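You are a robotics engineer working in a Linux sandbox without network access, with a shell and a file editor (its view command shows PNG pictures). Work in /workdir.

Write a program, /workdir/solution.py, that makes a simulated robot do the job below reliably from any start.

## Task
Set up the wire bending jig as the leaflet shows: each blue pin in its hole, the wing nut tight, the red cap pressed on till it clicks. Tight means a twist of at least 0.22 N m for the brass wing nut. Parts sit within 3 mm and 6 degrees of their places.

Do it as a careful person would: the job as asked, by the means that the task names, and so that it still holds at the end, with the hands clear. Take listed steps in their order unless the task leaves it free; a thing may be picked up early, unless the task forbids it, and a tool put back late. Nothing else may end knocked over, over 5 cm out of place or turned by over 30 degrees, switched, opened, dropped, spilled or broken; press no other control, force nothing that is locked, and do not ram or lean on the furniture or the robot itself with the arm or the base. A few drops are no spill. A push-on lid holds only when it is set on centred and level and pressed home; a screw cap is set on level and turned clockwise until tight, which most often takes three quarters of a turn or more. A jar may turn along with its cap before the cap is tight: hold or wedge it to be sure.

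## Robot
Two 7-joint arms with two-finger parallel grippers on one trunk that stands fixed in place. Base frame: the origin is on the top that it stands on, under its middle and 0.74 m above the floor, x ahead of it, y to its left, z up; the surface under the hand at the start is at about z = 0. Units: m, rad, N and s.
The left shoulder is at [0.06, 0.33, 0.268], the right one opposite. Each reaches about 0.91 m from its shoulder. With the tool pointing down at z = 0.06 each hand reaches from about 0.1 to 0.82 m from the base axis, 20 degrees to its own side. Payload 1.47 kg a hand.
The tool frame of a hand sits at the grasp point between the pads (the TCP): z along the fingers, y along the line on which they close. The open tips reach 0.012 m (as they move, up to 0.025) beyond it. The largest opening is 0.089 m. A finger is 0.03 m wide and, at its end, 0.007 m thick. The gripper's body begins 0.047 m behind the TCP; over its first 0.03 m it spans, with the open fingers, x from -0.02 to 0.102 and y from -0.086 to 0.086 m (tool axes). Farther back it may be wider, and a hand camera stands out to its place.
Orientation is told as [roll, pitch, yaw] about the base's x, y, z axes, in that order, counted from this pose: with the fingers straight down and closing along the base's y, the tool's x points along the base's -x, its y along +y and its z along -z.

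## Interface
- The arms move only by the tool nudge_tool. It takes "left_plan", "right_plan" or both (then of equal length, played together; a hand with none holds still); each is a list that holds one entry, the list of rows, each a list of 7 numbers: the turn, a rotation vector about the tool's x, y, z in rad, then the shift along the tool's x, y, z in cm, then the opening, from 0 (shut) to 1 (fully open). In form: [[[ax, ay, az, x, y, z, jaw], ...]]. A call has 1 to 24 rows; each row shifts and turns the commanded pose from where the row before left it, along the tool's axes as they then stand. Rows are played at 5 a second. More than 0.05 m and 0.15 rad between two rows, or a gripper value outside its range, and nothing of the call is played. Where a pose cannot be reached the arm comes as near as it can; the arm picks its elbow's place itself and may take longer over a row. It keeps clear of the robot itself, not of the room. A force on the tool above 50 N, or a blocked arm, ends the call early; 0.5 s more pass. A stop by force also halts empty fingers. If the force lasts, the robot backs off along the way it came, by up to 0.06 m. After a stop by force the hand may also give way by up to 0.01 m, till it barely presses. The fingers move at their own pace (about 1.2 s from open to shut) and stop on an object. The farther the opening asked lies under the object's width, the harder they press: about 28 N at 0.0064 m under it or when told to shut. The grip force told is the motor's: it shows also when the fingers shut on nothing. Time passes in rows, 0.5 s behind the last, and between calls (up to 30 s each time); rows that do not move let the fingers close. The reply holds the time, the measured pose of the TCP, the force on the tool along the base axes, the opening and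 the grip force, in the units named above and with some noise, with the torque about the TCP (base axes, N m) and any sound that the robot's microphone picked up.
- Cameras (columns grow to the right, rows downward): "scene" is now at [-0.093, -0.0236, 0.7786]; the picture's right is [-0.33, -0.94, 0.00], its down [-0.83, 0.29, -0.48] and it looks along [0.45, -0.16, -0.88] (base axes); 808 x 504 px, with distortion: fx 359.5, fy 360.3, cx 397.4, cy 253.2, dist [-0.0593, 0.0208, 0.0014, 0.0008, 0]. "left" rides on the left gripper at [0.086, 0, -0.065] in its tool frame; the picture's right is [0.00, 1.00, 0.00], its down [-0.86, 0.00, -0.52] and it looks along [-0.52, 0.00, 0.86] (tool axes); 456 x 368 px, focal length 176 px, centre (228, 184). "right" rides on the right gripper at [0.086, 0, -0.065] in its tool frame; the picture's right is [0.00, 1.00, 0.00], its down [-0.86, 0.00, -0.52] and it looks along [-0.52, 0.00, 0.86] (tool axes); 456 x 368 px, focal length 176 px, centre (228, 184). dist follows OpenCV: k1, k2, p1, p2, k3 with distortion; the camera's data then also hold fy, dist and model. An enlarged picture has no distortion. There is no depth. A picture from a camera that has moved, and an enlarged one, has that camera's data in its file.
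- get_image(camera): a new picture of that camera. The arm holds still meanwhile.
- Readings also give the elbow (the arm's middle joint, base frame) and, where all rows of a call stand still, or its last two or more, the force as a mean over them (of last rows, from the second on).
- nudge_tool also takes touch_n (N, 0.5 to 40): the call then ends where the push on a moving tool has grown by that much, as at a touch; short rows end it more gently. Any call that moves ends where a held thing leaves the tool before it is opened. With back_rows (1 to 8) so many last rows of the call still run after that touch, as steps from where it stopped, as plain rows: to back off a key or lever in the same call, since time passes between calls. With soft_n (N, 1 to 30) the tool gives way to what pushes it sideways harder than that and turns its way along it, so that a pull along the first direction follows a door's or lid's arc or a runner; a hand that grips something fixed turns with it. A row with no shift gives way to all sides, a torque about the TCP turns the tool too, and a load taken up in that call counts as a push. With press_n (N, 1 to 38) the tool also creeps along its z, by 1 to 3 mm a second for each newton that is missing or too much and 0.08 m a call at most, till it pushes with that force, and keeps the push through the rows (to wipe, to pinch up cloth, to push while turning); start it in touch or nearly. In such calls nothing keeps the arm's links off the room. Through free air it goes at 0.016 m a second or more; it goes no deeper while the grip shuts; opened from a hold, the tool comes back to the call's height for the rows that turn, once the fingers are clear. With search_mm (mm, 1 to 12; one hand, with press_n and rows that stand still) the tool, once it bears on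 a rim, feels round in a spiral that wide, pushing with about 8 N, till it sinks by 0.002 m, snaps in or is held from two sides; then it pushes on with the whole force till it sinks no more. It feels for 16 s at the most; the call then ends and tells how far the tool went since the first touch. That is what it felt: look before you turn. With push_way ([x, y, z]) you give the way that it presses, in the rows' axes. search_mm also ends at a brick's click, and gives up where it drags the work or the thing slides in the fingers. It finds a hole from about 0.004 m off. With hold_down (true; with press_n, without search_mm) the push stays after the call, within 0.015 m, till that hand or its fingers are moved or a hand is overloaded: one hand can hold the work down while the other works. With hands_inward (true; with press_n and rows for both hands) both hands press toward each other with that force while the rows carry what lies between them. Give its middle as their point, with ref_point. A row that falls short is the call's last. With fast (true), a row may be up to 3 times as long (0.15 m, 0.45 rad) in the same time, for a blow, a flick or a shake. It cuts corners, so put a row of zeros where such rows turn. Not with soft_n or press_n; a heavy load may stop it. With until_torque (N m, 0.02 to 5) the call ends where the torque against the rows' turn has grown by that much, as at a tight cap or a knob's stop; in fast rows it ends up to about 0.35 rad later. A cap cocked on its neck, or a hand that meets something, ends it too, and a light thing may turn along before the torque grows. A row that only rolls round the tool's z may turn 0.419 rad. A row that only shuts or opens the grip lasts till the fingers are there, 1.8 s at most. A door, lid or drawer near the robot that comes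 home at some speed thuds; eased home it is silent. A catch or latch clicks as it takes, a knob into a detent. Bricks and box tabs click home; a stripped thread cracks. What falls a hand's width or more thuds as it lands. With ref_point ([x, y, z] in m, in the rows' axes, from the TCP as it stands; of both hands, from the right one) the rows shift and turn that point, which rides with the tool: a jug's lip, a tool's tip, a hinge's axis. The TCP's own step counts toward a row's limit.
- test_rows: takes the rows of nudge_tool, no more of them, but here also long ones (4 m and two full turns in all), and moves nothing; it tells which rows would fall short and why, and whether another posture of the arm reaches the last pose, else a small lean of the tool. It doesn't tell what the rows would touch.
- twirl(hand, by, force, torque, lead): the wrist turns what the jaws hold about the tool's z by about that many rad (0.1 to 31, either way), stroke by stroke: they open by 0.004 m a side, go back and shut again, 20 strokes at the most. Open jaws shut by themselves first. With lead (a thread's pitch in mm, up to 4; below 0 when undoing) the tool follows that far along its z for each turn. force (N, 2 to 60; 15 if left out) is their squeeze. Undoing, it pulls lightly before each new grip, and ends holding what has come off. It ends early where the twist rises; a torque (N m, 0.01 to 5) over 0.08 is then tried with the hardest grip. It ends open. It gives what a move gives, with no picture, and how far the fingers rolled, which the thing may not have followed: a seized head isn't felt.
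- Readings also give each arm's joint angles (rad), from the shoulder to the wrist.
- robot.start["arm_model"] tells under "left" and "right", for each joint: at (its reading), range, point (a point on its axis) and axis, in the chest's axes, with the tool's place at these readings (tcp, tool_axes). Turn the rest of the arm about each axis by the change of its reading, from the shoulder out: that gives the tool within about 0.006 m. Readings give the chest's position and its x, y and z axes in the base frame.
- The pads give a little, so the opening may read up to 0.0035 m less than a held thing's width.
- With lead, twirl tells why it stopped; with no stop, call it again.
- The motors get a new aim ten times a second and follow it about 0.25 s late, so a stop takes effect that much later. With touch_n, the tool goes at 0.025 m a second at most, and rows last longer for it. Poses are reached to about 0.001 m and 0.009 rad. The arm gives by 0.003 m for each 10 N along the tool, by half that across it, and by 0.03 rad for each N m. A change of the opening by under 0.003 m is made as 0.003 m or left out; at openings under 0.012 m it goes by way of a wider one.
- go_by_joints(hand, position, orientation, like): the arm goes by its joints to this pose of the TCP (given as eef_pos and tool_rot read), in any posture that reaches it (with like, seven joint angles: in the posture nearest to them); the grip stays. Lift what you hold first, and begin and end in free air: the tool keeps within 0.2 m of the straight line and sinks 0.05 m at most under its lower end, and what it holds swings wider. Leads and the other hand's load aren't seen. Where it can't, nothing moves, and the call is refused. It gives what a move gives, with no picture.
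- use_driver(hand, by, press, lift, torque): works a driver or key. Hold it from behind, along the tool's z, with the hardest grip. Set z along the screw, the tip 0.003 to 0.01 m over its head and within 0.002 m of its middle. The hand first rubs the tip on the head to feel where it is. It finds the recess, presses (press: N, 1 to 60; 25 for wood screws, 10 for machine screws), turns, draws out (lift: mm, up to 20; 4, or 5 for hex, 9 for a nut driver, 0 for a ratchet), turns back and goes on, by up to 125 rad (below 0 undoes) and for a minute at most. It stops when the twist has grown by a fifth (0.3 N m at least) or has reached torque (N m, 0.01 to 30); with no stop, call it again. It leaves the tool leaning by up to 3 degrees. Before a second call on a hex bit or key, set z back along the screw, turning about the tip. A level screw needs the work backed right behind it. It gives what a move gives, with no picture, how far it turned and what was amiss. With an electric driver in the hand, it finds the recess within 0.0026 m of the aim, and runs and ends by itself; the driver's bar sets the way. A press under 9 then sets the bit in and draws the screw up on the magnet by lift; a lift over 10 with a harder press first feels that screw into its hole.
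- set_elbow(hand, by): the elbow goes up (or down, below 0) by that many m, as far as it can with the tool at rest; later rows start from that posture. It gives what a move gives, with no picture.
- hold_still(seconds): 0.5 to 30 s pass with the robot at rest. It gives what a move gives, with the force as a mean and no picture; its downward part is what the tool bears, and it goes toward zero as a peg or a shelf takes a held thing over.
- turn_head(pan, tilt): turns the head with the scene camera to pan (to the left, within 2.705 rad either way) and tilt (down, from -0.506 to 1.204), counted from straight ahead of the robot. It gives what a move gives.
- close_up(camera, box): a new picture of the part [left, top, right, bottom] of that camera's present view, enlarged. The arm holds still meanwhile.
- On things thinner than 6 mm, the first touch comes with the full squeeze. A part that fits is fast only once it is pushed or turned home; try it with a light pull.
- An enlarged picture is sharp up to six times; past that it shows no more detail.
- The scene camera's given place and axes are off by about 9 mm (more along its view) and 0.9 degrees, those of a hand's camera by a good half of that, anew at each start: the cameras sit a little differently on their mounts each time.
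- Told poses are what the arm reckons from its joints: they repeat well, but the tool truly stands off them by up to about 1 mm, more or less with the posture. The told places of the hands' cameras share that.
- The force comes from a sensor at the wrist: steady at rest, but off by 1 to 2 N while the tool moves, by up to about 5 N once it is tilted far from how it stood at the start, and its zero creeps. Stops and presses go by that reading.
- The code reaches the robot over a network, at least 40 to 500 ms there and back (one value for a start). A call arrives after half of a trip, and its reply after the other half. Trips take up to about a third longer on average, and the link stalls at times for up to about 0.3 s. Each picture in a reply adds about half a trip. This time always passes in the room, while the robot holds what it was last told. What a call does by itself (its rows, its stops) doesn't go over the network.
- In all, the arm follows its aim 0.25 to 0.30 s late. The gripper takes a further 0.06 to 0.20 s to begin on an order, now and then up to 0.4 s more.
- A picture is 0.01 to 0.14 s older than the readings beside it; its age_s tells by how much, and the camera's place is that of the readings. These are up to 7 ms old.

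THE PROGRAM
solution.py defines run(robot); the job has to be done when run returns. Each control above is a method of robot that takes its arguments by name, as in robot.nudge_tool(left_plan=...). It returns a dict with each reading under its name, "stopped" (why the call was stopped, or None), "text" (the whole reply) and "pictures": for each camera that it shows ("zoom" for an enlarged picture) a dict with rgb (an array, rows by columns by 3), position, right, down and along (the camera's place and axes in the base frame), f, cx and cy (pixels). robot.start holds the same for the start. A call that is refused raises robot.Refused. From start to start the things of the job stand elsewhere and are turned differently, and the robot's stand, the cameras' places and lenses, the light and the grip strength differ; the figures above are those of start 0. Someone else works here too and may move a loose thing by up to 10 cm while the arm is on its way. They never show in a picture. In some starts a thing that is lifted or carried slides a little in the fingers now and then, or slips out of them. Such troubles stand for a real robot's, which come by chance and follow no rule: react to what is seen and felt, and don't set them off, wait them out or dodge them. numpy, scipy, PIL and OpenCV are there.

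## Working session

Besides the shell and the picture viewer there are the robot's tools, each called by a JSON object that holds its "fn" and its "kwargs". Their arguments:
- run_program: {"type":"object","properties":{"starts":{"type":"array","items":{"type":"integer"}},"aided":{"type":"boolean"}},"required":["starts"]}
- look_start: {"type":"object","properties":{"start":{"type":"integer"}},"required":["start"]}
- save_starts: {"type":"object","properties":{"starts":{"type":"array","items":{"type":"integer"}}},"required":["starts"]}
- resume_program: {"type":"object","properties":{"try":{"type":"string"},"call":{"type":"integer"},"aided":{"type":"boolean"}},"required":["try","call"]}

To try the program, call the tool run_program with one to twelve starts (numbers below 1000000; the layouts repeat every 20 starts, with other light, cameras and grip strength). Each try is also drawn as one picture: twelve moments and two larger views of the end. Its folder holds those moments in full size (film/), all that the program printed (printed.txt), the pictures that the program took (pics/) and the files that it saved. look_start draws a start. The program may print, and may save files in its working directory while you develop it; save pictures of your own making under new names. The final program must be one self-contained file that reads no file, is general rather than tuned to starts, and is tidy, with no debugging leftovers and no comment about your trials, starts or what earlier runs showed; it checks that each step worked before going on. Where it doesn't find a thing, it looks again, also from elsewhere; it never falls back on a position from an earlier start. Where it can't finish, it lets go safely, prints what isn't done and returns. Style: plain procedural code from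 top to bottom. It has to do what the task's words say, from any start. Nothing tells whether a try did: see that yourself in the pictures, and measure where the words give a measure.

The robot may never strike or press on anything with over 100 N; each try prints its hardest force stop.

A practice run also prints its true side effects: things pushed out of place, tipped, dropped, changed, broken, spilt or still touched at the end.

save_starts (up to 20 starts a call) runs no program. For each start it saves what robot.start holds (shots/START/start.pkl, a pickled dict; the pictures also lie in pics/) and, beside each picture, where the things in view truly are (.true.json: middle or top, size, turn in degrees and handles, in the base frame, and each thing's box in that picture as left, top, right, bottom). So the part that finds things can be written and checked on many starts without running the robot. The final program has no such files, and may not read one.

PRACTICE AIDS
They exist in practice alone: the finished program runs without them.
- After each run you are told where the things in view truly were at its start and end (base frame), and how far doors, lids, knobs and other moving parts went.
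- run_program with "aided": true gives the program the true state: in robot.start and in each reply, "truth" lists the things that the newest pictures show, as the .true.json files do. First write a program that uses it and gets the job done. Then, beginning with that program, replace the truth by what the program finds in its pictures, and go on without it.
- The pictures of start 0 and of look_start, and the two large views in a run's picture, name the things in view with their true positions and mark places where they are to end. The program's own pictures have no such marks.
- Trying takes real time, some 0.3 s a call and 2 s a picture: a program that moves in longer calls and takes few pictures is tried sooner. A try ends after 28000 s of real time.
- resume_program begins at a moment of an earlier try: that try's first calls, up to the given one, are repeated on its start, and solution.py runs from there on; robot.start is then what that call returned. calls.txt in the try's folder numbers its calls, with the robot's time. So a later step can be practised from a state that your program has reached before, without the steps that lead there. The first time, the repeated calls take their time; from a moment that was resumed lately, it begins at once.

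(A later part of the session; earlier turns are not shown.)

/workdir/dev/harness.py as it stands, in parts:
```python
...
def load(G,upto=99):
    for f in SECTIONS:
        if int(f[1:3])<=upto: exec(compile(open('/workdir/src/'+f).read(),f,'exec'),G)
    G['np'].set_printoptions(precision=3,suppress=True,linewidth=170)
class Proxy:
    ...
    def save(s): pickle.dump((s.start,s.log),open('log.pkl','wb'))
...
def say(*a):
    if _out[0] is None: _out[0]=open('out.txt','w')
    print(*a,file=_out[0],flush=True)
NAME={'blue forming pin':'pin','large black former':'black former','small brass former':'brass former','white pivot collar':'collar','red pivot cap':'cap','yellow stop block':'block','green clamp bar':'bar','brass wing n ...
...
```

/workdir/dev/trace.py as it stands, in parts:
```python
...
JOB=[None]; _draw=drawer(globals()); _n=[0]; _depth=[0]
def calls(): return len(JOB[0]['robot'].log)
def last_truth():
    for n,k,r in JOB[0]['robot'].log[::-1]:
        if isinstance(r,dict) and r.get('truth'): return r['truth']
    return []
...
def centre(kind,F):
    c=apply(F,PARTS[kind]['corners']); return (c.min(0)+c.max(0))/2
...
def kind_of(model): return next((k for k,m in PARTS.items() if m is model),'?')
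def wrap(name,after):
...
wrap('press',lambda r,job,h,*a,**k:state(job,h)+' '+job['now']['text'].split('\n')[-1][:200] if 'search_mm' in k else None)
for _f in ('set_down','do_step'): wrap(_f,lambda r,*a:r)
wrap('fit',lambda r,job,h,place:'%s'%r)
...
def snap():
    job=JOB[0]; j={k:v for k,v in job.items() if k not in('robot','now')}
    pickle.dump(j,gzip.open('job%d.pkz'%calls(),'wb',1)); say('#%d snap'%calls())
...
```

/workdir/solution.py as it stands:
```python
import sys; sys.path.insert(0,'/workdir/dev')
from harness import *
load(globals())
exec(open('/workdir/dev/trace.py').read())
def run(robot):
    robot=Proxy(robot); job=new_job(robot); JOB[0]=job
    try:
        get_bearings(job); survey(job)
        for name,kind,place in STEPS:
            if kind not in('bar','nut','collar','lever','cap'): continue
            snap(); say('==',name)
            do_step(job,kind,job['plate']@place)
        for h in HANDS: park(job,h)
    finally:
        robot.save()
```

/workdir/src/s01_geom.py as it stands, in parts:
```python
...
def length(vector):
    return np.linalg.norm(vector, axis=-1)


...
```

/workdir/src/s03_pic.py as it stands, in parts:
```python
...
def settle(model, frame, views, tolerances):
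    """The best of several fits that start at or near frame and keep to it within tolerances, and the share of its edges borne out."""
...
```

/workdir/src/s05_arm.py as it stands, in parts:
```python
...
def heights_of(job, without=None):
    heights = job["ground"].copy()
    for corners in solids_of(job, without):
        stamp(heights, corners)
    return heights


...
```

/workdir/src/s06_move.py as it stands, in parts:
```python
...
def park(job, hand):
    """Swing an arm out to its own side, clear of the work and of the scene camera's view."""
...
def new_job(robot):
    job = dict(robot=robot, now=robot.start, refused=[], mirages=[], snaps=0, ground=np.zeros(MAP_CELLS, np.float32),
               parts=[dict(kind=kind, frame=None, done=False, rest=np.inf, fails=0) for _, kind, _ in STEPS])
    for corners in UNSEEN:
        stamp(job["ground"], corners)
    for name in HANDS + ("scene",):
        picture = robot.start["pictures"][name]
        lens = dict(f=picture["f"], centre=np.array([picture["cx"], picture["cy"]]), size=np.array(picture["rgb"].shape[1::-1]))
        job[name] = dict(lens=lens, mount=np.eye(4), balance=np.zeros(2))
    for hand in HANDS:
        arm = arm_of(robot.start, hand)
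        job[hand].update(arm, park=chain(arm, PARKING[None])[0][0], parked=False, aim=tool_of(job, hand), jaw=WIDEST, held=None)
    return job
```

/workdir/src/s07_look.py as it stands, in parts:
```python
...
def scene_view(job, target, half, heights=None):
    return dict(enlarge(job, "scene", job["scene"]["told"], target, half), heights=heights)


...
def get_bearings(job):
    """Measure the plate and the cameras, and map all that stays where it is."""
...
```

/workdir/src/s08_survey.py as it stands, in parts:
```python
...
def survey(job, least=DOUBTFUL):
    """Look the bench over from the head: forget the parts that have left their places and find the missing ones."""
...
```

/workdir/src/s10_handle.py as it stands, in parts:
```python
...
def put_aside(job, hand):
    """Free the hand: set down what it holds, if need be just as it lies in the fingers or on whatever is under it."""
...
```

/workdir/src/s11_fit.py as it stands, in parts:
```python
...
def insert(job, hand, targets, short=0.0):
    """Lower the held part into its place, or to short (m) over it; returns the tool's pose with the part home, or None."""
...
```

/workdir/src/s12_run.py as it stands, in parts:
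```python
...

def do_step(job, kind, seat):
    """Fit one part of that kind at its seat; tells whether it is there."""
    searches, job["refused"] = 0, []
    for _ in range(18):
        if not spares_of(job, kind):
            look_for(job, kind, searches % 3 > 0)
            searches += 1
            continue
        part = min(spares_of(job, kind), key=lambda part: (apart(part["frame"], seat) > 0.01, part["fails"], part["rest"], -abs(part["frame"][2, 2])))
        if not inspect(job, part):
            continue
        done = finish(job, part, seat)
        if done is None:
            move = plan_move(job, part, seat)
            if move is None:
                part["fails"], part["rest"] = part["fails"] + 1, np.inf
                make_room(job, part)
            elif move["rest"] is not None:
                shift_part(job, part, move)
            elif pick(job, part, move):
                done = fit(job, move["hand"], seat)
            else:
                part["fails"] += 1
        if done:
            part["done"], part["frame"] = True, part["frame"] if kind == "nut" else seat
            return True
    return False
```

```bash
cd /workdir && python - <<'E'
def sub(path,a,b,count=1):
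    s=open(path).read(); assert a in s,(path,a); open(path,'w').write(s.replace(a,b,count))
sub('src/s06_move.py','done=False','done=None')
sub('src/s12_run.py','''def do_step(job, kind, seat):
    """Fit one part of that kind at its seat; tells whether it is there."""
    searches, job["refused"] = 0, []
''','''def do_step(job, name, kind, place):
    """Fit one part of that kind at its place on the plate; tells whether it is there."""
    seat, searches, job["refused"] = job["plate"] @ place, 0, []
''')
sub('src/s12_run.py','''part["done"], part["frame"] = True, part''','''part["done"], part["frame"] = name, part''')
open('src/s12_run.py','a').write('''

def open_steps(job):
    return [step for step in STEPS if all(part["done"] != step[0] for part in job["parts"])]


def review(job):
    """Look the jig over from the head and reopen the step of any part that no longer shows at its seat."""
    for hand in HANDS:
        park(job, hand)
    view = scene_view(job, job["plate"][:3, 3], 0.16)
    for part in job["parts"]:
        model, views = PARTS[part["kind"]], [dict(view, heights=heights_of(job, part))]
        found, missed = agreement(model, settle(model, part["frame"], views, [0.03] * 3 + [MM] * 3)[0], views)
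        if missed > 2 * found + 20:
            part["done"] = None


def clear_away(job):
    """Free the hands and take them out of the way."""
    for hand in sorted(HANDS, key=lambda hand: job[hand]["parked"]):
        try:
            put_aside(job, hand)
            park(job, hand)
        except (RuntimeError, job["robot"].Refused) as trouble:
            print(f"The {hand} hand could not be cleared away: {trouble}")


def run(robot):
    job = new_job(robot)
    try:
        get_bearings(job)
        survey(job)
        for _ in range(2):
            if open_steps(job) and all(do_step(job, *step) for step in open_steps(job)):
                review(job)
    except (RuntimeError, robot.Refused) as trouble:
        print(f"Stopped: {trouble}")
    clear_away(job)
    left = [name for name, _, _ in open_steps(job)]
    print("Not done: " + "; ".join(left) if left else "The jig is set up as the leaflet shows.")
''')
s=open('dev/trace.py').read()
s=s.replace("for _f in ('set_down','do_step'): wrap(_f,lambda r,*a:r)","wrap('set_down',lambda r,*a:r)")
s+='''
_ds=do_step
def do_step(job,name,*a):
    snap(); say('==',name,'t=%.0f'%job['now']['t']); t=time.time(); r=_ds(job,name,*a); say('#%d'%calls(),'STEP',name,r,'%.0fs'%(time.time()-t))
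    if not r: FAILED.append(name); STEPS[:]=[s for s in STEPS if s[0]!=name]
    return True
FAILED=[]; ALL_STEPS=list(STEPS)
_ag=agreement
def agreement(model,frame,views):
    r=_ag(model,frame,views)
    if sys._getframe(1).f_code.co_name=='review': REV.append('%s %.0f/%.0f'%(kind_of(model)[:5],*r))
    return r
REV=[]
_rv=review
def review(job):
    keep=job['parts']; job['parts']=[p for p in keep if p['done']]; _rv(job); job['parts']=keep; say('review',REV); REV.clear()
_nj=new_job
def new_job(robot):
    JOB[0]=_nj(robot); return JOB[0]
def verdict(job):
    job['robot'].get_image(camera='scene'); truth=last_truth(); bad=[]; out=[]
    for name,kind,place in ALL_STEPS:
        c=centre(kind,job['plate']@place); ts=[t for t in truth if NAME.get(t['name'])==kind]
        if not ts: bad.append(name+' unseen'); continue
        t=min(ts,key=lambda t:length(np.array(t['centre'])-c)); d=(np.array(t['centre'])-c)/MM
        if length(d)>2.2 or min(t.get('tilt',0),180-t.get('tilt',0))>3: bad.append('%s %s t%s'%(name,d.round(1),t.get('tilt')))
        if kind in('cap','nut','lever'): out.append('%s %s y%s t%s'%(kind,d.round(1),t['yaw'],t.get('tilt')))
    say('VERDICT','bad' if bad or FAILED else 'ok',FAILED,bad,out,'snaps',job['snaps'],'t=%.0f'%job['now']['t'])
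'''
open('dev/trace.py','w').write(s)
open('dev/sol_dev.py','w').write('''import sys,traceback; sys.path.insert(0,'/workdir/dev')
from harness import *
load(globals())
exec(open('/workdir/dev/trace.py').read())
_run=run
def run(robot):
    robot=Proxy(robot)
    try:
        _run(robot); verdict(JOB[0])
    except Exception:
        say('CRASH',traceback.format_exc()[-900:])
    finally:
        robot.save()
''')
E
cp dev/sol_dev.py solution.py; python -c "
import solution" && echo ok; grep -n "heard" runs/022_start36/calls.txt | head -3; python - <<'E'
import pickle
st,log=pickle.load(open('/workdir/runs/022_start36/log.pkl','rb'))
print([(i+1,r['heard']) for i,(n,k,r) in enumerate(log) if isinstance(r,dict) and 'heard' in r])
E
ls -la runs/023_start30/log.pkl; du -sh runs/023_start30/*| sort -h | tail -5
```

```text
ok
[(465, 'snap'), (468, 'pop')]
-rw-r--r-- 1 agent agent 50625473 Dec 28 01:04 runs/023_start30/log.pkl
688K	runs/023_start30/job97.pkz
1.5M	runs/023_start30/film.png
3.0M	runs/023_start30/film
19M	runs/023_start30/pics
49M	runs/023_start30/log.pkl
```

{"fn": "run_program", "kwargs": {"starts": [40,41,42,43,44,45,46,47,48,49], "aided": true}}

```text
start 40: the program ran to its end; ended at 1485 s after 904 calls; force stops 0; side effects: none; picture: runs/024_start40/film.png
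truly, at the start (base frame, m): blue forming pin middle [0.409, 0.278, 0.034], turned 177.0 degrees; blue forming pin middle [0.376, 0.265, 0.034], turned -137.0 degrees; blue forming pin middle [0.392, 0.191, 0.034], turned -89.0 degrees; blue forming pin middle [0.495, 0.1, 0.034], turned 132.0 degrees; blue forming pin middle [0.45, 0.065, 0.034], turned -90.0 degrees; large black former middle [0.341, 0.151, 0.022], turned 65.0 degrees; large black former middle [0.225, -0.142, 0.022], turned -179.0 degrees; small brass former middle [0.27, -0.029, 0.022], turned -11.0 degrees; yellow stop block middle [0.197, 0.134, 0.015], turned 177.0 degrees; green clamp bar middle [0.207, -0.333, 0.014], turned -131.0 degrees; white pivot collar middle [0.355, -0.287, 0.019], turned 41.0 degrees; bending lever middle [0.45, -0.395, 0.028], turned 0.0 degrees; brass wing nut middle [0.203, -0.425, 0.01], turned 54.0 degrees; red pivot cap middle [0.234, -0.484, 0.022], turned -48.0 degrees; drilled jig plate middle [0.385, -0.12, 0.041], turned -90.0 degrees; bending jig leaflet middle [0.631, -0.103, 0.133], turned -90.0 degrees
truly, at the end (base frame, m): blue forming pin middle [0.355, -0.12, 0.04], turned 124.0 degrees; blue forming pin middle [0.385, -0.15, 0.04], turned 148.0 degrees; blue forming pin middle [0.445, -0.09, 0.04], turned 165.0 degrees; blue forming pin middle [0.415, -0.06, 0.04], turned -113.0 degrees; blue forming pin middle [0.415, -0.12, 0.04], turned -134.0 degrees; large black former middle [0.416, -0.12, 0.044], turned -139.0 degrees; large black former middle [0.355, -0.12, 0.044], turned -150.0 degrees; small brass former middle [0.385, -0.15, 0.044], turned -166.0 degrees; yellow stop block middle [0.4, -0.03, 0.039], turned 90.0 degrees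; green clamp bar middle [0.325, -0.073, 0.038], turned -90.0 degrees; white pivot collar middle [0.435, -0.2, 0.041], turned 174.0 degrees; bending lever middle [0.36, -0.2, 0.052], turned -90.0 degrees; brass wing nut middle [0.365, -0.36, 0.022], turned 0.0 degrees; red pivot cap middle [0.435, -0.2, 0.066], turned 35.0 degrees
The jig is set up as the leaflet shows.

start 41: the program ran to its end; ended at 1754 s after 915 calls; force stops 0; side effects: none; picture: runs/024_start41/film.png
truly, at the start (base frame, m): blue forming pin middle [0.44, 0.195, 0.034], turned 92.0 degrees; blue forming pin middle [0.438, 0.233, 0.034], turned 100.0 degrees; blue forming pin middle [0.317, 0.358, 0.034], turned -84.0 degrees; blue forming pin middle [0.463, 0.148, 0.034], turned 75.0 degrees; blue forming pin middle [0.455, -0.136, 0.034], turned -142.0 degrees; large black former middle [0.21, 0.057, 0.022], turned -88.0 degrees; large black former middle [0.211, 0.133, 0.022], turned -127.0 degrees; small brass former middle [0.168, -0.062, 0.022], turned -4.0 degrees; yellow stop block middle [0.27, 0.307, 0.029], turned 175.0 degrees; green clamp bar middle [0.176, -0.285, 0.024], turned -122.0 degrees; white pivot collar middle [0.284, -0.445, 0.019], turned -97.0 degrees; bending lever middle [0.4, -0.345, 0.028], turned 0.0 degrees; brass wing nut middle [0.151, -0.361, 0.01], turned -177.0 degrees; red pivot cap middle [0.29, -0.387, 0.022], turned -38.0 degrees; bending jig leaflet middle [0.594, 0.039, 0.133], turned -92.0 degrees; drilled jig plate middle [0.335, -0.07, 0.041], turned -90.0 degrees
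truly, at the end (base frame, m): blue forming pin middle [0.365, -0.07, 0.04], turned -27.0 degrees; blue forming pin middle [0.335, -0.1, 0.04], turned -124.0 degrees; blue forming pin middle [0.305, -0.07, 0.04], turned -141.0 degrees; blue forming pin middle [0.365, -0.01, 0.04], turned 50.0 degrees; blue forming pin middle [0.395, -0.04, 0.04], turned 102.0 degrees; large black former middle [0.306, -0.069, 0.044], turned 178.0 degrees; large black former middle [0.365, -0.07, 0.044], turned -118.0 degrees; small brass former middle [0.335, -0.1, 0.044], turned 11.0 degrees; yellow stop block middle [0.35, 0.02, 0.039], turned -90.0 degrees; green clamp bar middle [0.275, -0.023, 0.038], turned -90.0 degrees; white pivot collar middle [0.385, -0.15, 0.041], turned 21.0 degrees; bending lever middle [0.309, -0.15, 0.052], turned -90.0 degrees; brass wing nut middle [0.151, -0.361, 0.01], turned -177.0 degrees; red pivot cap middle [0.385, -0.15, 0.066], turned -45.0 degrees
The jig is set up as the leaflet shows.

start 42: the program ran to its end; ended at 1765 s after 980 calls; force stops 0; side effects: none; picture: runs/024_start42/film.png
truly, at the start (base frame, m): blue forming pin middle [0.471, 0.283, 0.02], turned -167.0 degrees; blue forming pin middle [0.45, 0.421, 0.034], turned -37.0 degrees; blue forming pin middle [0.332, 0.445, 0.034], turned -156.0 degrees; blue forming pin middle [0.36, 0.174, 0.034], turned -115.0 degrees; blue forming pin middle [0.464, 0.019, 0.034], turned 56.0 degrees; large black former middle [0.312, 0.203, 0.022], turned -119.0 degrees; large black former middle [0.202, 0.182, 0.022], turned -70.0 degrees; small brass former middle [0.193, 0.235, 0.022], turned 73.0 degrees; yellow stop block middle [0.12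, 0.231, 0.015], turned 60.0 degrees; green clamp bar middle [0.182, -0.217, 0.024], turned 102.0 degrees; white pivot collar middle [0.168, -0.11, 0.019], turned 174.0 degrees; bending lever middle [0.4, -0.245, 0.028], turned 0.0 degrees; brass wing nut middle [0.14, -0.191, 0.008], turned 179.0 degrees; red pivot cap middle [0.276, -0.36, 0.022], turned 173.0 degrees; drilled jig plate middle [0.335, 0.03, 0.041], turned -90.0 degrees; bending jig leaflet middle [0.595, 0.03, 0.133], turned -90.0 degrees
truly, at the end (base frame, m): blue forming pin middle [0.306, 0.028, 0.04], turned 145.0 degrees; blue forming pin middle [0.367, 0.088, 0.04], turned 123.0 degrees; blue forming pin middle [0.337, -0.002, 0.04], turned -75.0 degrees; blue forming pin middle [0.397, 0.058, 0.04], turned -133.0 degrees; blue forming pin middle [0.366, 0.028, 0.04], turned -53.0 degrees; large black former middle [0.366, 0.028, 0.044], turned -103.0 degrees; large black former middle [0.306, 0.028, 0.044], turned 144.0 degrees; small brass former middle [0.337, -0.002, 0.044], turned 51.0 degrees; yellow stop block middle [0.351, 0.118, 0.039], turned 90.0 degrees; green clamp bar middle [0.277, 0.074, 0.038], turned -90.0 degrees; white pivot collar middle [0.386, -0.052, 0.041], turned 178.0 degrees; bending lever middle [0.311, -0.052, 0.052], turned -90.0 degrees; brass wing nut middle [0.277, 0.088, 0.066], turned -20.0 degrees; red pivot cap middle [0.387, -0.052, 0.066], turned -137.0 degrees; orange work t-shirt middle [0.304, 0.608, 0.04], its own corners (two of the hem, then the upper outer ends) [[0.306, 0.726, 0.007], [0.315, 0.59, 0.001], [0.197, 0.707, 0.005], [0.37, 0.687, 0.001]], the middle of its top edge [0.284, 0.48, 0.01], 13% lying open
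The jig is set up as the leaflet shows.

start 43: the program ran to its end; ended at 1304 s after 692 calls; force stops 0; side effects: none; picture: runs/024_start43/film.png
truly, at the start (base frame, m): blue forming pin middle [0.522, 0.415, 0.02], turned -70.0 degrees; blue forming pin middle [0.536, 0.461, 0.006], turned 89.0 degrees; blue forming pin middle [0.512, 0.333, 0.034], turned 107.0 degrees; blue forming pin middle [0.49, -0.062, 0.034], turned 103.0 degrees; blue forming pin middle [0.523, 0.157, 0.02], turned 47.0 degrees; large black former middle [0.256, 0.134, 0.022], turned 129.0 degrees; large black former middle [0.285, 0.389, 0.022], turned 50.0 degrees; small brass former middle [0.281, 0.228, 0.022], turned 162.0 degrees; yellow stop block middle [0.204, 0.409, 0.019], turned -180.0 degrees; green clamp bar middle [0.198, -0.227, 0.014], turned 161.0 degrees; white pivot collar middle [0.24, -0.118, 0.019], turned 105.0 degrees; bending lever middle [0.45, -0.245, 0.028], turned 0.0 degrees; brass wing nut middle [0.289, -0.252, 0.022], turned 17.0 degrees; red pivot cap middle [0.197, -0.089, 0.008], turned -85.0 degrees; drilled jig plate middle [0.385, 0.03, 0.041], turned -90.0 degrees; bending jig work board middle [0.365, 0.03, 0.014], turned -90.0 degrees
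truly, at the end (base frame, m): blue forming pin middle [0.385, 0.0, 0.04], turned -72.0 degrees; blue forming pin middle [0.355, 0.03, 0.04], turned -12.0 degrees; blue forming pin middle [0.415, 0.09, 0.04], turned 117.0 degrees; blue forming pin middle [0.445, 0.06, 0.04], turned -6.0 degrees; blue forming pin middle [0.415, 0.03, 0.04], turned -31.0 degrees; large black former middle [0.355, 0.03, 0.044], turned 170.0 degrees; large black former middle [0.415, 0.03, 0.044], turned -80.0 degrees; small brass former middle [0.385, 0.0, 0.044], turned 172.0 degrees; yellow stop block middle [0.4, 0.121, 0.039], turned -90.0 degrees; green clamp bar middle [0.325, 0.076, 0.037], turned -90.0 degrees; white pivot collar middle [0.435, -0.05, 0.041], turned 151.0 degrees; bending lever middle [0.359, -0.05, 0.052], turned -90.0 degrees; brass wing nut middle [0.325, 0.09, 0.059], turned -13.0 degrees; red pivot cap middle [0.435, -0.05, 0.066], turned 8.0 degrees
The jig is set up as the leaflet shows.

start 44: the program ran to its end; ended at 1140 s after 687 calls; force stops 0; side effects: none; picture: runs/024_start44/film.png
truly, at the start (base frame, m): blue forming pin middle [0.492, 0.295, 0.034], turned -110.0 degrees; blue forming pin middle [0.505, 0.36, 0.034], turned -56.0 degrees; blue forming pin middle [0.484, 0.397, 0.034], turned 134.0 degrees; blue forming pin middle [0.536, 0.162, 0.017], turned -163.0 degrees; blue forming pin middle [0.484, 0.143, 0.034], turned -2.0 degrees; large black former middle [0.179, 0.201, 0.008], turned 93.0 degrees; large black former middle [0.199, 0.351, 0.015], turned -87.0 degrees; small brass former middle [0.182, 0.007, 0.008], turned 43.0 degrees; yellow stop block middle [0.226, 0.289, 0.029],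 turned 119.0 degrees; green clamp bar middle [0.258, -0.29, 0.022], turned 29.0 degrees; white pivot collar middle [0.319, -0.318, 0.019], turned -39.0 degrees; bending lever middle [0.45, -0.245, 0.028], turned 0.0 degrees; brass wing nut middle [0.206, -0.209, 0.011], turned 135.0 degrees; red pivot cap middle [0.193, -0.149, 0.008], turned -54.0 degrees; bending jig leaflet middle [0.638, 0.155, 0.133], turned -89.0 degrees; drilled jig plate middle [0.385, 0.03, 0.041], turned -90.0 degrees
truly, at the end (base frame, m): blue forming pin middle [0.415, 0.09, 0.04], turned -95.0 degrees; blue forming pin middle [0.385, 0.0, 0.04], turned 124.0 degrees; blue forming pin middle [0.415, 0.03, 0.04], turned 32.0 degrees; blue forming pin middle [0.355, 0.03, 0.04], turned -123.0 degrees; blue forming pin middle [0.445, 0.06, 0.04], turned 112.0 degrees; large black former middle [0.416, 0.03, 0.044], turned -89.0 degrees; large black former middle [0.355, 0.03, 0.044], turned 92.0 degrees; small brass former middle [0.385, 0.0, 0.044], turned -136.0 degrees; yellow stop block middle [0.4, 0.12, 0.039], turned 89.0 degrees; green clamp bar middle [0.325, 0.076, 0.037], turned -90.0 degrees; white pivot collar middle [0.435, -0.05, 0.041], turned -157.0 degrees; bending lever middle [0.36, -0.05, 0.052], turned -90.0 degrees; brass wing nut middle [0.325, 0.09, 0.059], turned -13.0 degrees; red pivot cap middle [0.435, -0.05, 0.066], turned 43.0 degrees
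The jig is set up as the leaflet shows.

start 45: the program ran to its end; ended at 1503 s after 924 calls; force stops 0; side effects: none; picture: runs/024_start45/film.png
truly, at the start (base frame, m): blue forming pin middle [0.493, 0.28, 0.034], turned -169.0 degrees; blue forming pin middle [0.522, 0.211, 0.02], turned 72.0 degrees; blue forming pin middle [0.413, 0.284, 0.034], turned 164.0 degrees; blue forming pin middle [0.496, 0.12, 0.034], turned -13.0 degrees; blue forming pin middle [0.449, 0.066, 0.034], turned 139.0 degrees; large black former middle [0.317, 0.236, 0.022], turned -113.0 degrees; large black former middle [0.286, 0.33, 0.022], turned -133.0 degrees; small brass former middle [0.285, 0.151, 0.022], turned 112.0 degrees; yellow stop block middle [0.24, -0.012, 0.029], turned -61.0 degrees; green clamp bar middle [0.297, -0.326, 0.024], turned 46.0 degrees; white pivot collar middle [0.259, -0.205, 0.019], turned -113.0 degrees; bending lever middle [0.45, -0.345, 0.028], turned 0.0 degrees; brass wing nut middle [0.194, -0.383, 0.008], turned 63.0 degrees; red pivot cap middle [0.171, -0.206, 0.008], turned -40.0 degrees; drilled jig plate middle [0.385, -0.07, 0.041], turned -90.0 degrees; bending jig work board middle [0.365, -0.07, 0.014], turned -90.0 degrees
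truly, at the end (base frame, m): blue forming pin middle [0.415, -0.01, 0.04], turned 5.0 degrees; blue forming pin middle [0.355, -0.07, 0.04], turned 22.0 degrees; blue forming pin middle [0.415, -0.07, 0.04], turned -120.0 degrees; blue forming pin middle [0.385, -0.1, 0.04], turned 81.0 degrees; blue forming pin middle [0.445, -0.04, 0.04], turned 127.0 degrees; large black former middle [0.355, -0.07, 0.044], turned -150.0 degrees; large black former middle [0.415, -0.07, 0.044], turned 134.0 degrees; small brass former middle [0.385, -0.1, 0.044], turned 13.0 degrees; yellow stop block middle [0.4, 0.021, 0.039], turned 90.0 degrees; green clamp bar middle [0.325, -0.023, 0.037], turned -90.0 degrees; white pivot collar middle [0.435, -0.15, 0.041], turned -66.0 degrees; bending lever middle [0.36, -0.15, 0.052], turned -90.0 degrees; brass wing nut middle [0.325, -0.01, 0.059], turned 61.0 degrees; red pivot cap middle [0.364, -0.26, 0.025], turned 90.0 degrees
The jig is set up as the leaflet shows.

start 46: the program ran to its end; ended at 1606 s after 916 calls; force stops 0; side effects: none; picture: runs/024_start46/film.png
truly, at the start (base frame, m): blue forming pin middle [0.514, 0.316, 0.034], turned 175.0 degrees; blue forming pin middle [0.482, 0.373, 0.034], turned 49.0 degrees; blue forming pin middle [0.377, 0.367, 0.034], turned 28.0 degrees; blue forming pin middle [0.481, 0.128, 0.034], turned -57.0 degrees; blue forming pin middle [0.422, 0.184, 0.034], turned -109.0 degrees; large black former middle [0.256, 0.327, 0.022], turned -164.0 degrees; large black former middle [0.216, 0.035, 0.022], turned 140.0 degrees; small brass former middle [0.327, 0.204, 0.022], turned 89.0 degrees; yellow stop block middle [0.216, 0.121,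 0.029], turned -167.0 degrees; green clamp bar middle [0.167, -0.318, 0.008], turned -58.0 degrees; white pivot collar middle [0.344, -0.373, 0.019], turned -146.0 degrees; bending lever middle [0.45, -0.295, 0.028], turned 0.0 degrees; brass wing nut middle [0.172, -0.259, 0.008], turned 0.0 degrees; red pivot cap middle [0.257, -0.125, 0.022], turned 163.0 degrees; drilled jig plate middle [0.385, -0.02, 0.041], turned -90.0 degrees; bending jig work board middle [0.365, -0.02, 0.014], turned -90.0 degrees
truly, at the end (base frame, m): blue forming pin middle [0.385, -0.05, 0.04], turned -97.0 degrees; blue forming pin middle [0.415, 0.04, 0.04], turned 165.0 degrees; blue forming pin middle [0.355, -0.02, 0.04], turned -16.0 degrees; blue forming pin middle [0.445, 0.01, 0.04], turned -118.0 degrees; blue forming pin middle [0.415, -0.02, 0.04], turned -121.0 degrees; large black former middle [0.355, -0.02, 0.044], turned -52.0 degrees; large black former middle [0.416, -0.02, 0.044], turned -5.0 degrees; small brass former middle [0.385, -0.049, 0.044], turned 67.0 degrees; yellow stop block middle [0.4, 0.07, 0.039], turned 90.0 degrees; green clamp bar middle [0.325, 0.026, 0.037], turned -90.0 degrees; white pivot collar middle [0.435, -0.1, 0.041], turned 16.0 degrees; bending lever middle [0.359, -0.1, 0.052], turned -90.0 degrees; brass wing nut middle [0.325, 0.04, 0.059], turned -18.0 degrees; red pivot cap middle [0.435, -0.1, 0.066], turned 178.0 degrees
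The jig is set up as the leaflet shows.

start 47: the program ran to its end; ended at 1771 s after 956 calls; force stops 0; side effects: none; picture: runs/024_start47/film.png
truly, at the start (base frame, m): blue forming pin middle [0.412, 0.291, 0.034], turned 50.0 degrees; blue forming pin middle [0.42, 0.402, 0.034], turned 37.0 degrees; blue forming pin middle [0.527, 0.393, 0.02], turned -59.0 degrees; blue forming pin middle [0.526, 0.015, 0.02], turned 80.0 degrees; blue forming pin middle [0.507, 0.059, 0.034], turned 135.0 degrees; large black former middle [0.313, 0.366, 0.022], turned 25.0 degrees; large black former middle [0.329, 0.277, 0.022], turned -22.0 degrees; small brass former middle [0.178, 0.15, 0.008], turned -156.0 degrees; yellow stop block middle [0.24, 0.349, 0.03], turned 43.0 degrees; green clamp bar middle [0.205, -0.19, 0.014], turned -144.0 degrees; white pivot collar middle [0.236, -0.131, 0.019], turned -23.0 degrees; bending lever middle [0.45, -0.245, 0.028], turned 0.0 degrees; brass wing nut middle [0.249, -0.267, 0.022], turned 10.0 degrees; red pivot cap middle [0.352, -0.204, 0.022], turned -119.0 degrees; drilled jig plate middle [0.385, 0.03, 0.041], turned -90.0 degrees; bending jig leaflet middle [0.65, 0.023, 0.133], turned -90.0 degrees
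truly, at the end (base frame, m): blue forming pin middle [0.445, 0.06, 0.04], turned 48.0 degrees; blue forming pin middle [0.385, 0.001, 0.04], turned 33.0 degrees; blue forming pin middle [0.355, 0.03, 0.04], turned -123.0 degrees; blue forming pin middle [0.415, 0.03, 0.04], turned 162.0 degrees; blue forming pin middle [0.415, 0.09, 0.04], turned -32.0 degrees; large black former middle [0.356, 0.03, 0.044], turned 57.0 degrees; large black former middle [0.416, 0.03, 0.044], turned -113.0 degrees; small brass former middle [0.386, 0.001, 0.044], turned 113.0 degrees; yellow stop block middle [0.4, 0.12, 0.039], turned 90.0 degrees; green clamp bar middle [0.325, 0.076, 0.037], turned -90.0 degrees; white pivot collar middle [0.435, -0.05, 0.041], turned -155.0 degrees; bending lever middle [0.36, -0.05, 0.052], turned -90.0 degrees; brass wing nut middle [0.325, 0.09, 0.059], turned -12.0 degrees; red pivot cap middle [0.435, -0.05, 0.066], turned -114.0 degrees
The jig is set up as the leaflet shows.

start 48: the program ran to its end; ended at 2327 s after 1244 calls; force stops 0; side effects: none; picture: runs/024_start48/film.png
truly, at the start (base frame, m): blue forming pin middle [0.5, 0.407, 0.034], turned 93.0 degrees; blue forming pin middle [0.535, 0.335, 0.006], turned 90.0 degrees; blue forming pin middle [0.511, 0.307, 0.034], turned -84.0 degrees; blue forming pin middle [0.522, 0.04, 0.02], turned -171.0 degrees; blue forming pin middle [0.535, 0.164, 0.013], turned 58.0 degrees; large black former middle [0.221, 0.075, 0.022], turned 157.0 degrees; large black former middle [0.245, 0.177, 0.022], turned 139.0 degrees; small brass former middle [0.369, 0.401, 0.022], turned 58.0 degrees; yellow stop block middle [0.191, 0.367, 0.009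], turned -19.0 degrees; green clamp bar middle [0.183, -0.285, 0.008], turned 30.0 degrees; white pivot collar middle [0.352, -0.212, 0.019], turned 20.0 degrees; bending lever middle [0.45, -0.245, 0.028], turned 0.0 degrees; brass wing nut middle [0.183, -0.205, 0.008], turned -43.0 degrees; red pivot cap middle [0.316, -0.253, 0.022], turned -172.0 degrees; drilled jig plate middle [0.385, 0.03, 0.041], turned -90.0 degrees; bending jig work board middle [0.365, 0.03, 0.014], turned -90.0 degrees
truly, at the end (base frame, m): blue forming pin middle [0.445, 0.06, 0.04], turned 80.0 degrees; blue forming pin middle [0.385, 0.0, 0.04], turned -127.0 degrees; blue forming pin middle [0.415, 0.09, 0.04], turned 99.0 degrees; blue forming pin middle [0.415, 0.03, 0.04], turned -145.0 degrees; blue forming pin middle [0.355, 0.03, 0.04], turned 26.0 degrees; large black former middle [0.356, 0.03, 0.044], turned 107.0 degrees; large black former middle [0.416, 0.03, 0.044], turned 149.0 degrees; small brass former middle [0.385, 0.0, 0.044], turned 26.0 degrees; yellow stop block middle [0.4, 0.12, 0.039], turned -90.0 degrees; green clamp bar middle [0.325, 0.076, 0.037], turned -90.0 degrees; white pivot collar middle [0.435, -0.05, 0.041], turned 166.0 degrees; bending lever middle [0.359, -0.05, 0.052], turned -90.0 degrees; brass wing nut middle [0.325, 0.09, 0.059], turned -10.0 degrees; red pivot cap middle [0.435, -0.05, 0.066], turned -136.0 degrees
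The jig is set up as the leaflet shows.

start 49: the program ran to its end; ended at 1599 s after 895 calls; force stops 0; side effects: none; picture: runs/024_start49/film.png
truly, at the start (base frame, m): blue forming pin middle [0.538, 0.369, 0.006], turned 90.0 degrees; blue forming pin middle [0.4, 0.351, 0.034], turned 28.0 degrees; blue forming pin middle [0.486, 0.356, 0.034], turned -169.0 degrees; blue forming pin middle [0.507, 0.244, 0.034], turned -115.0 degrees; blue forming pin middle [0.486, 0.179, 0.034], turned 85.0 degrees; large black former middle [0.276, 0.224, 0.022], turned 59.0 degrees; large black former middle [0.187, 0.117, 0.008], turned -173.0 degrees; small brass former middle [0.309, 0.429, 0.022], turned 178.0 degrees; yellow stop block middle [0.173, 0.189, 0.015], turned -104.0 degrees; green clamp bar middle [0.211, -0.278, 0.016], turned -22.0 degrees; white pivot collar middle [0.325, -0.114, 0.019], turned 117.0 degrees; bending lever middle [0.45, -0.245, 0.028], turned 0.0 degrees; brass wing nut middle [0.193, -0.199, 0.008], turned -110.0 degrees; red pivot cap middle [0.307, -0.189, 0.022], turned -48.0 degrees; drilled jig plate middle [0.385, 0.03, 0.041], turned -90.0 degrees; bending jig work board middle [0.365, 0.03, 0.014], turned -90.0 degrees
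truly, at the end (base frame, m): blue forming pin middle [0.355, 0.03, 0.04], turned 36.0 degrees; blue forming pin middle [0.415, 0.09, 0.04], turned 100.0 degrees; blue forming pin middle [0.385, 0.0, 0.04], turned 12.0 degrees; blue forming pin middle [0.415, 0.03, 0.04], turned 4.0 degrees; blue forming pin middle [0.445, 0.06, 0.04], turned -149.0 degrees; large black former middle [0.415, 0.03, 0.044], turned -159.0 degrees; large black former middle [0.356, 0.029, 0.044], turned -22.0 degrees; small brass former middle [0.385, 0.0, 0.044], turned -25.0 degrees; yellow stop block middle [0.4, 0.12, 0.039], turned -90.0 degrees; green clamp bar middle [0.325, 0.076, 0.037], turned -90.0 degrees; white pivot collar middle [0.435, -0.05, 0.041], turned -40.0 degrees; bending lever middle [0.36, -0.05, 0.052], turned -90.0 degrees; brass wing nut middle [0.325, 0.09, 0.059], turned -12.0 degrees; red pivot cap middle [0.435, -0.05, 0.066], turned -105.0 degrees
The jig is set up as the leaflet shows.
```

```bash
cd /workdir && cat > dev/dig.py <<'E'
import sys,glob,re
for d in sorted(glob.glob('/workdir/runs/%s*'%sys.argv[1])):
    try: L=open(d+'/out.txt').read().split('\n')
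    except Exception: continue
    out=[];cur=None
    for l in L:
        if l.startswith('=='): cur=dict(n=l[3:].split(' t=')[0].replace('pin in row ','p').replace(', column ',''),ev=[])
        if cur is None: continue
        for pat,tag in (('plan_move FAIL','F'),('pick False','p'),('left the tool','DROP'),('REFUSED','r'),('fit False','f'),('set_down True','s'),('set_down False','S'),("inspect ('",'i'),(' survey ','v'),('sweep','W'),('insert failed','I'),(' press ','h'),('check_hold False','c'),('finish False','X'),('make_room True','m'),('force on the tool above','FORCE'),('blocked','BLOCK')):
            if pat in l and 'def' not in l: cur['ev'].append(tag)
        if ' STEP ' in l:
            e=''.join(cur['ev']); ok='True' in l
            if e or not ok: out.append('%s%s:%s'%(cur['n'].split()[-1] if 'former' not in cur['n'] else cur['n'].replace(' former','').replace(' black',''),'' if ok else '!!',e))
    v=[l for l in L if l.startswith(('VERDICT','CRASH'))]
    print(d.split('/')[-1],' '.join(out)); print('     ',v[0][8:300] if v else 'no verdict')
E
python dev/dig.py 024; grep -h "^review" runs/024*/out.txt | head -4
```

```text
024_start40 nut!!:SsSsSsSsSsSsSsSsSsSsSsSsSsSsSsSsSsSs p35:h near:iv
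      bad ['wing nut'] ['wing nut [  40.  -300.4  -37.2] t90'] ['nut [  40.  -300.4  -37.2] y0.0 t90', 'lever [ 0.5 -0.4 -0. ] y-90.0 t0', 'cap [ 0.  -0.4  0.1] y35.0 t0'] snaps 1 t=1483
024_start41 bar:rprprppSs nut!!:prprpprppprprpprppprprppprp p13:h p22:h p44:hhhIsf lever:h cap:fhh
      bad ['wing nut'] ['wing nut [-124.1 -351.2  -49.2] t90'] ['nut [-124.1 -351.2  -49.2] y-177.0 t90', 'lever [-0.7 -0.2 -0. ] y-90.0 t0', 'cap [-0.2 -0.2  0.1] y-45.0 t0'] snaps 1 t=1752
024_start42 block:h bar:DROPpSsSsrs nut!!:ssfiiippppppppFppp p13:h p22:h p24:h p35:ff p44:h near:f collar:h lever:hf
      bad ['wing nut'] ['green clamp bar [ 1.8 -1.6  0.6] t0', 'wing nut [ 1.8 -1.6  6.8] t0', 'pin in row 1, column 3 [ 1.7 -1.8 -0. ] t0', 'pin in row 2, column 2 [ 1.8 -1.8 -0. ] t0', 'pin in row 3, column 5 [ 1.6 -1.7 -0. ] t0', 'brass former [ 1.6 -1.7 -0. ] t0', 'red cap [ 1.6 -1.8  0.1] t0'
024_start43 block:rrrIrrrsfiv nut:ssf p44:s cap:h
      ok [] [] ['nut [ 0.1  0.2 -0.3] y-13.0 t0', 'lever [-0.3  0.2 -0. ] y-90.0 t0', 'cap [0.2 0.2 0.1] y8.0 t0'] snaps 1 t=1301
024_start44 block:h nut:Sssrrsf near:s cap:fhh
      ok [] [] ['nut [-0.  -0.  -0.3] y-13.0 t0', 'lever [ 0.6  0.1 -0. ] y-90.0 t0', 'cap [0.1 0.1 0.1] y43.0 t0'] snaps 1 t=1138
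024_start45 bar:pivs nut:Ssssf p13:h p44:h cap!!:sFsFsFsFsFsFsFsFsF
      bad ['red cap'] ['red cap [ -70.7 -110.   -40.9] t90'] ['nut [ 0.1 -0.2 -0.3] y61.0 t0', 'lever [ 0.8 -0.  -0. ] y-90.0 t0', 'cap [ -70.7 -110.   -40.9] y90.0 t90'] snaps 0 t=1501
024_start46 block:DROPp bar:piprprppprprprprppSs nut:ssf p22:DROPp far:p near:iv lever:h cap:fhh
      ok [] [] ['nut [ 0.1  0.  -0.3] y-18.0 t0', 'lever [-0.5 -0.1 -0. ] y-90.0 t0', 'cap [-0.  -0.1  0.1] y178.0 t0'] snaps 1 t=1604
024_start47 bar:h nut:DROPpivpssf p13:hhhIsfhhhIsfhhhIsf p22:h p24:hhhIsf p44:hhh far:DROPIf near:v collar:h cap:hfh
      ok [] [] ['nut [-0.1 -0.5 -0.3] y-12.0 t0', 'lever [ 0.4 -0.5 -0. ] y-90.0 t0', 'cap [-0.1 -0.5  0.1] y-114.0 t0'] snaps 1 t=1769
024_start48 block:pivrpivvivvrpivvSsr bar:s nut:psFisf p35:sFSss p44:sFss near:viviviv lever:h
      ok [] [] ['nut [ 0.1 -0.3 -0.3] y-10.0 t0', 'lever [-0.2 -0.2 -0. ] y-90.0 t0', 'cap [ 0.3 -0.2  0.1] y-136.0 t0'] snaps 1 t=2324
024_start49 nut:ssf p44:sFsFsFsFsFsFsFsFs collar:h lever:h cap:hfhh
      ok [] [] ['nut [ 0.1 -0.5 -0.3] y-12.0 t0', 'lever [ 0.5 -0.6 -0. ] y-90.0 t0', 'cap [ 0.  -0.6  0.1] y-105.0 t0'] snaps 1 t=1596
review ['block 132/7', 'bar 187/5', 'pin 55/6', 'pin 38/5', 'pin 40/3', 'pin 56/5', 'pin 37/6', 'black 157/10', 'brass 115/21', 'black 157/11', 'colla 19/3', 'lever 306/149', 'cap 84/9']
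review ['block 134/6', 'bar 189/4', 'pin 55/4', 'pin 39/3', 'pin 54/5', 'pin 34/6', 'pin 40/2', 'black 158/10', 'brass 112/23', 'black 156/10', 'colla 18/3', 'lever 289/163', 'cap 87/6']
review ['block 156/13', 'bar 160/28', 'pin 41/4', 'pin 40/3', 'pin 56/5', 'pin 16/21', 'pin 55/6', 'black 153/12', 'brass 106/22', 'black 152/11', 'colla 0/0', 'lever 269/121', 'cap 85/8']
review ['block 151/14', 'bar 149/5', 'nut 133/17', 'pin 43/2', 'pin 43/1', 'pin 37/5', 'pin 54/6', 'pin 58/4', 'black 155/11', 'brass 108/25', 'black 156/11', 'colla 17/8', 'lever 248/142', 'cap 87/6']
```

```bash
cd /workdir && cat > dev/st.sh <<'E'
# usage: st.sh run step-pattern [max lines]
awk -v p="$2" '/^== /{on=($0~p)} on' /workdir/runs/$1*/out.txt | grep -v "settle\|likeness\|snap\|as much as was asked\|plate_shift" | sed 's/  */ /g;s/\[ /[/g;s/ \]/]/g;s/np.float64//g' | cut -c1-${4:-150} | head -${3:-40}
E
sh dev/st.sh 024_start40 nut 24; echo; sh dev/st.sh 024_start41 nut 30; echo;  sh dev/st.sh 024_start42 nut 60
```

```text
== wing nut t=194
#130 inspect nut at [0.2 -0.423 0.009] tilt 79 truth [-2. 2.4 0.1] t79 y54.0 8s
#130 plan_move right w16 cost 3.6 lean 30,30 rest 2 
#140 check_hold True hold [15.1 1.7 29.8] tilt 77.8 truth [-2.3 2.1 -0.7] t78 y42.0 
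#140 pick True open 12.0 grip 20 hold [15.1 1.7 29.8] 19s
#140 set_down False 
#140 handiest none 
#140 line_up failed 
#140 handiest none 
#140 line_up failed 
#143 check_hold True hold [15.5 1.7 29.4] tilt 77.3 truth [-1.5 0.4 -0.8] t78 y12.0 
#147 set_down True 20s
#154 inspect nut at [0.364 -0.353 0.022] tilt 90 truth [-0.9 0.2 0.1] t90 y5.0 9s
#154 plan_move right w16 cost 0.4 lean 15,15 rest 2 6s
#164 check_hold True hold [9.6 0.1 24.2] tilt 90.5 truth [0.3 0.3 -0.2] t90 y-1.0 
#164 pick True open 12.0 grip 20 hold [9.6 0.1 24.2] 27s
#164 set_down False 
#164 handiest none 
#164 line_up failed 
#164 handiest none 
#164 line_up failed 
#167 check_hold True hold [9.8 0.2 24.] tilt 90.5 truth [0. -0.6 0.5] t90 y-1.0 
#171 set_down True 23s
#178 inspect nut at [0.366 -0.355 0.022] tilt 91 truth [-0.6 -0.6 -0.1] t90 y-1.0 9s

== wing nut t=364
#212 inspect nut at [0.151 -0.366 0.01] tilt 90 truth [-0.1 -0.1 0.3] t90 y-177.0 18s
#212 plan_move right w16 cost 7.3 lean 30,30 rest 2 
#224 pick False open 26.5 grip 0 hold 22s
#237 inspect nut at [0.151 -0.366 0.009] tilt 90 truth [0.1 0. 1.2] t90 y-177.0 23s
#237 plan_move left w16 cost 7.7 lean 45,45 rest 2 
REFUSED go_by_joints it found no way there; nothing moved
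#239 travel left failed 5s
#239 pick False open 88.7 grip 0 hold 5s
#246 travel left failed 6s
#252 inspect nut at [0.151 -0.365 0.009] tilt 90 truth [0.1 -0.2 0.6] t90 y-177.0 19s
#252 plan_move left w24 cost 10.9 lean 15,15 rest 2 
REFUSED go_by_joints it found no way there; nothing moved
#258 travel left failed 13s
#258 pick False open 88.7 grip 0 hold 13s
#270 inspect nut at [0.152 -0.366 0.01] tilt 89 truth [-0.1 -0.1 0.4] t90 y-177.0 18s
#270 plan_move right w16 cost 11.1 lean 30,30 rest 2 
#276 pick False open 26.0 grip 0 hold 10s
#289 inspect nut at [0.151 -0.366 0.009] tilt 90 truth [-0. -0.1 0.6] t90 y-177.0 22s
#289 plan_move left w16 cost 11.3 lean 45,45 rest 2 
REFUSED go_by_joints it found no way there; nothing moved
#291 travel left failed 5s
#291 pick False open 88.7 grip 0 hold 5s
#303 inspect nut at [0.151 -0.366 0.01] tilt 90 truth [-0. -0.1 0.4] t90 y-177.0 20s
#303 plan_move left w24 cost 14.9 lean 15,15 rest 2 
#310 travel left failed 15s
#310 pick False open 88.7 grip 0 hold 15s
#322 inspect nut at [0.151 -0.366 0.009] tilt 90 truth [-0.1 -0.1 0.6] t90 y-177.0 18s
#322 plan_move right w16 cost 15.1 lean 30,30 rest 2 
#328 pick False open 26.5 grip 0 hold 12s

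== wing nut t=424
#241 inspect nut at [0.14 -0.195 0.009] tilt 89 truth [-0.3 -0.2 -0.6] t90 y179.0 7s
#241 plan_move left w21 cost 3.6 lean 6,7 rest 1 
#256 check_hold True hold [0.4 -4.2 19.9] tilt 89.6 truth [-0.5 0.2 -0.2] t90 y-180.0 
#256 pick True open 20.7 grip 28 hold [0.4 -4.2 19.9] 29s
#259 check_hold True hold [0.4 -4.2 19.9] tilt 90.1 truth [-0.7 0. -0.] t90 y-90.0 
#265 set_down True 24s
#272 inspect nut at [0.279 -0.05 0.055] tilt 90 truth [-0.9 0.3 0.3] t90 y-90.0 9s
#272 plan_move right w40 cost 4.8 lean 30,60 rest 0 
#285 check_hold True hold [-11.8 -0. 24.4] tilt 90.1 truth [-0.4 0.6 -0.3] t90 y-90.0 
#285 pick True open 40.1 grip 27 hold [-11.8 -0. 24.4] 28s
#288 check_hold True hold [-12.4 -0. 24.9] tilt 0.2 truth [0.1 0.3 1.1] t0 y-120.0 
#292 set_down True 18s
#299 inspect nut at [0.316 -0.161 0.02] tilt 0 truth [0.1 0.6 0.3] t0 y-120.0 10s
#299 plan_move right w17 cost 2.8 lean 0,0 rest None 
#309 check_hold True hold [-0.7 -0.1 22.4] tilt 0.4 truth [0. 0.1 0.6] t0 y-120.0 
#309 pick True open 16.7 grip 27 hold [-0.7 -0.1 22.4] 19s
#312 check_hold True hold [-0.6 -0. 22.2] tilt 0.2 truth [-0.3 0. 0.5] t1 y1.0 
#315 check_hold True hold [-0.7 0. 22.2] tilt 0.1 truth [0.2 0.4 0.3] t0 y-172.0 
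#319 insert over 7.6 29s
#323 fit False 61s
#323 travel right failed 
#323 travel right failed 
#323 travel right failed 
#323 travel right failed 
#323 travel right failed 
#323 travel right failed 
#323 inspect ('nut', False) 
#323 travel right failed 
#323 travel right failed 
#323 travel right failed 
#323 travel right failed 
#323 travel right failed 
#323 travel right failed 
#323 inspect ('nut', False) 
#323 travel right failed 
#323 travel right failed 
#323 travel right failed 
#323 travel right failed 
#323 travel right failed 
#323 travel right failed 
#323 inspect ('nut', False) 
#323 travel right failed 
#323 travel right failed 
#323 travel right failed 
#323 travel right failed 
#332 inspect nut at [0.277 0.087 0.062] tilt 0 truth [0. 0.7 -0.2] t0 y-21.0 21s
#332 plan_move left w17 cost 2.7 lean 0,0 rest None 
#343 pick False open 26.9 grip 0 hold 25s
#350 inspect nut at [0.277 0.087 0.062] tilt 0 truth [-0. 0.7 -0.1] t0 y-21.0 10s
#350 plan_move left w17 cost 3.1 lean 0,0 rest None 
#361 pick False open 26.9 grip 0 hold 27s
#368 inspect nut at [0.277 0.087 0.062] tilt 0 truth [0.1 0.6 0.] t0 y-21.0 11s
#368 plan_move left w17 cost 10.7 lean 0,0 rest None 
#379 pick False open 26.9 grip 0 hold 25s
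#386 inspect nut at [0.277 0.087 0.062] tilt 0 truth [-0. 0.6 -0.2] t0 y-21.0 11s
#386 plan_move left w17 cost 11.1 lean 0,0 rest None 
#397 pick False open 26.9 grip 0 hold 29s
#404 inspect nut at [0.277 0.087 0.062] tilt 0 truth [-0.1 0.7 -0.1] t0 y-21.0 11s
#404 plan_move left w17 cost 18.7 lean 0,0 rest None 
```

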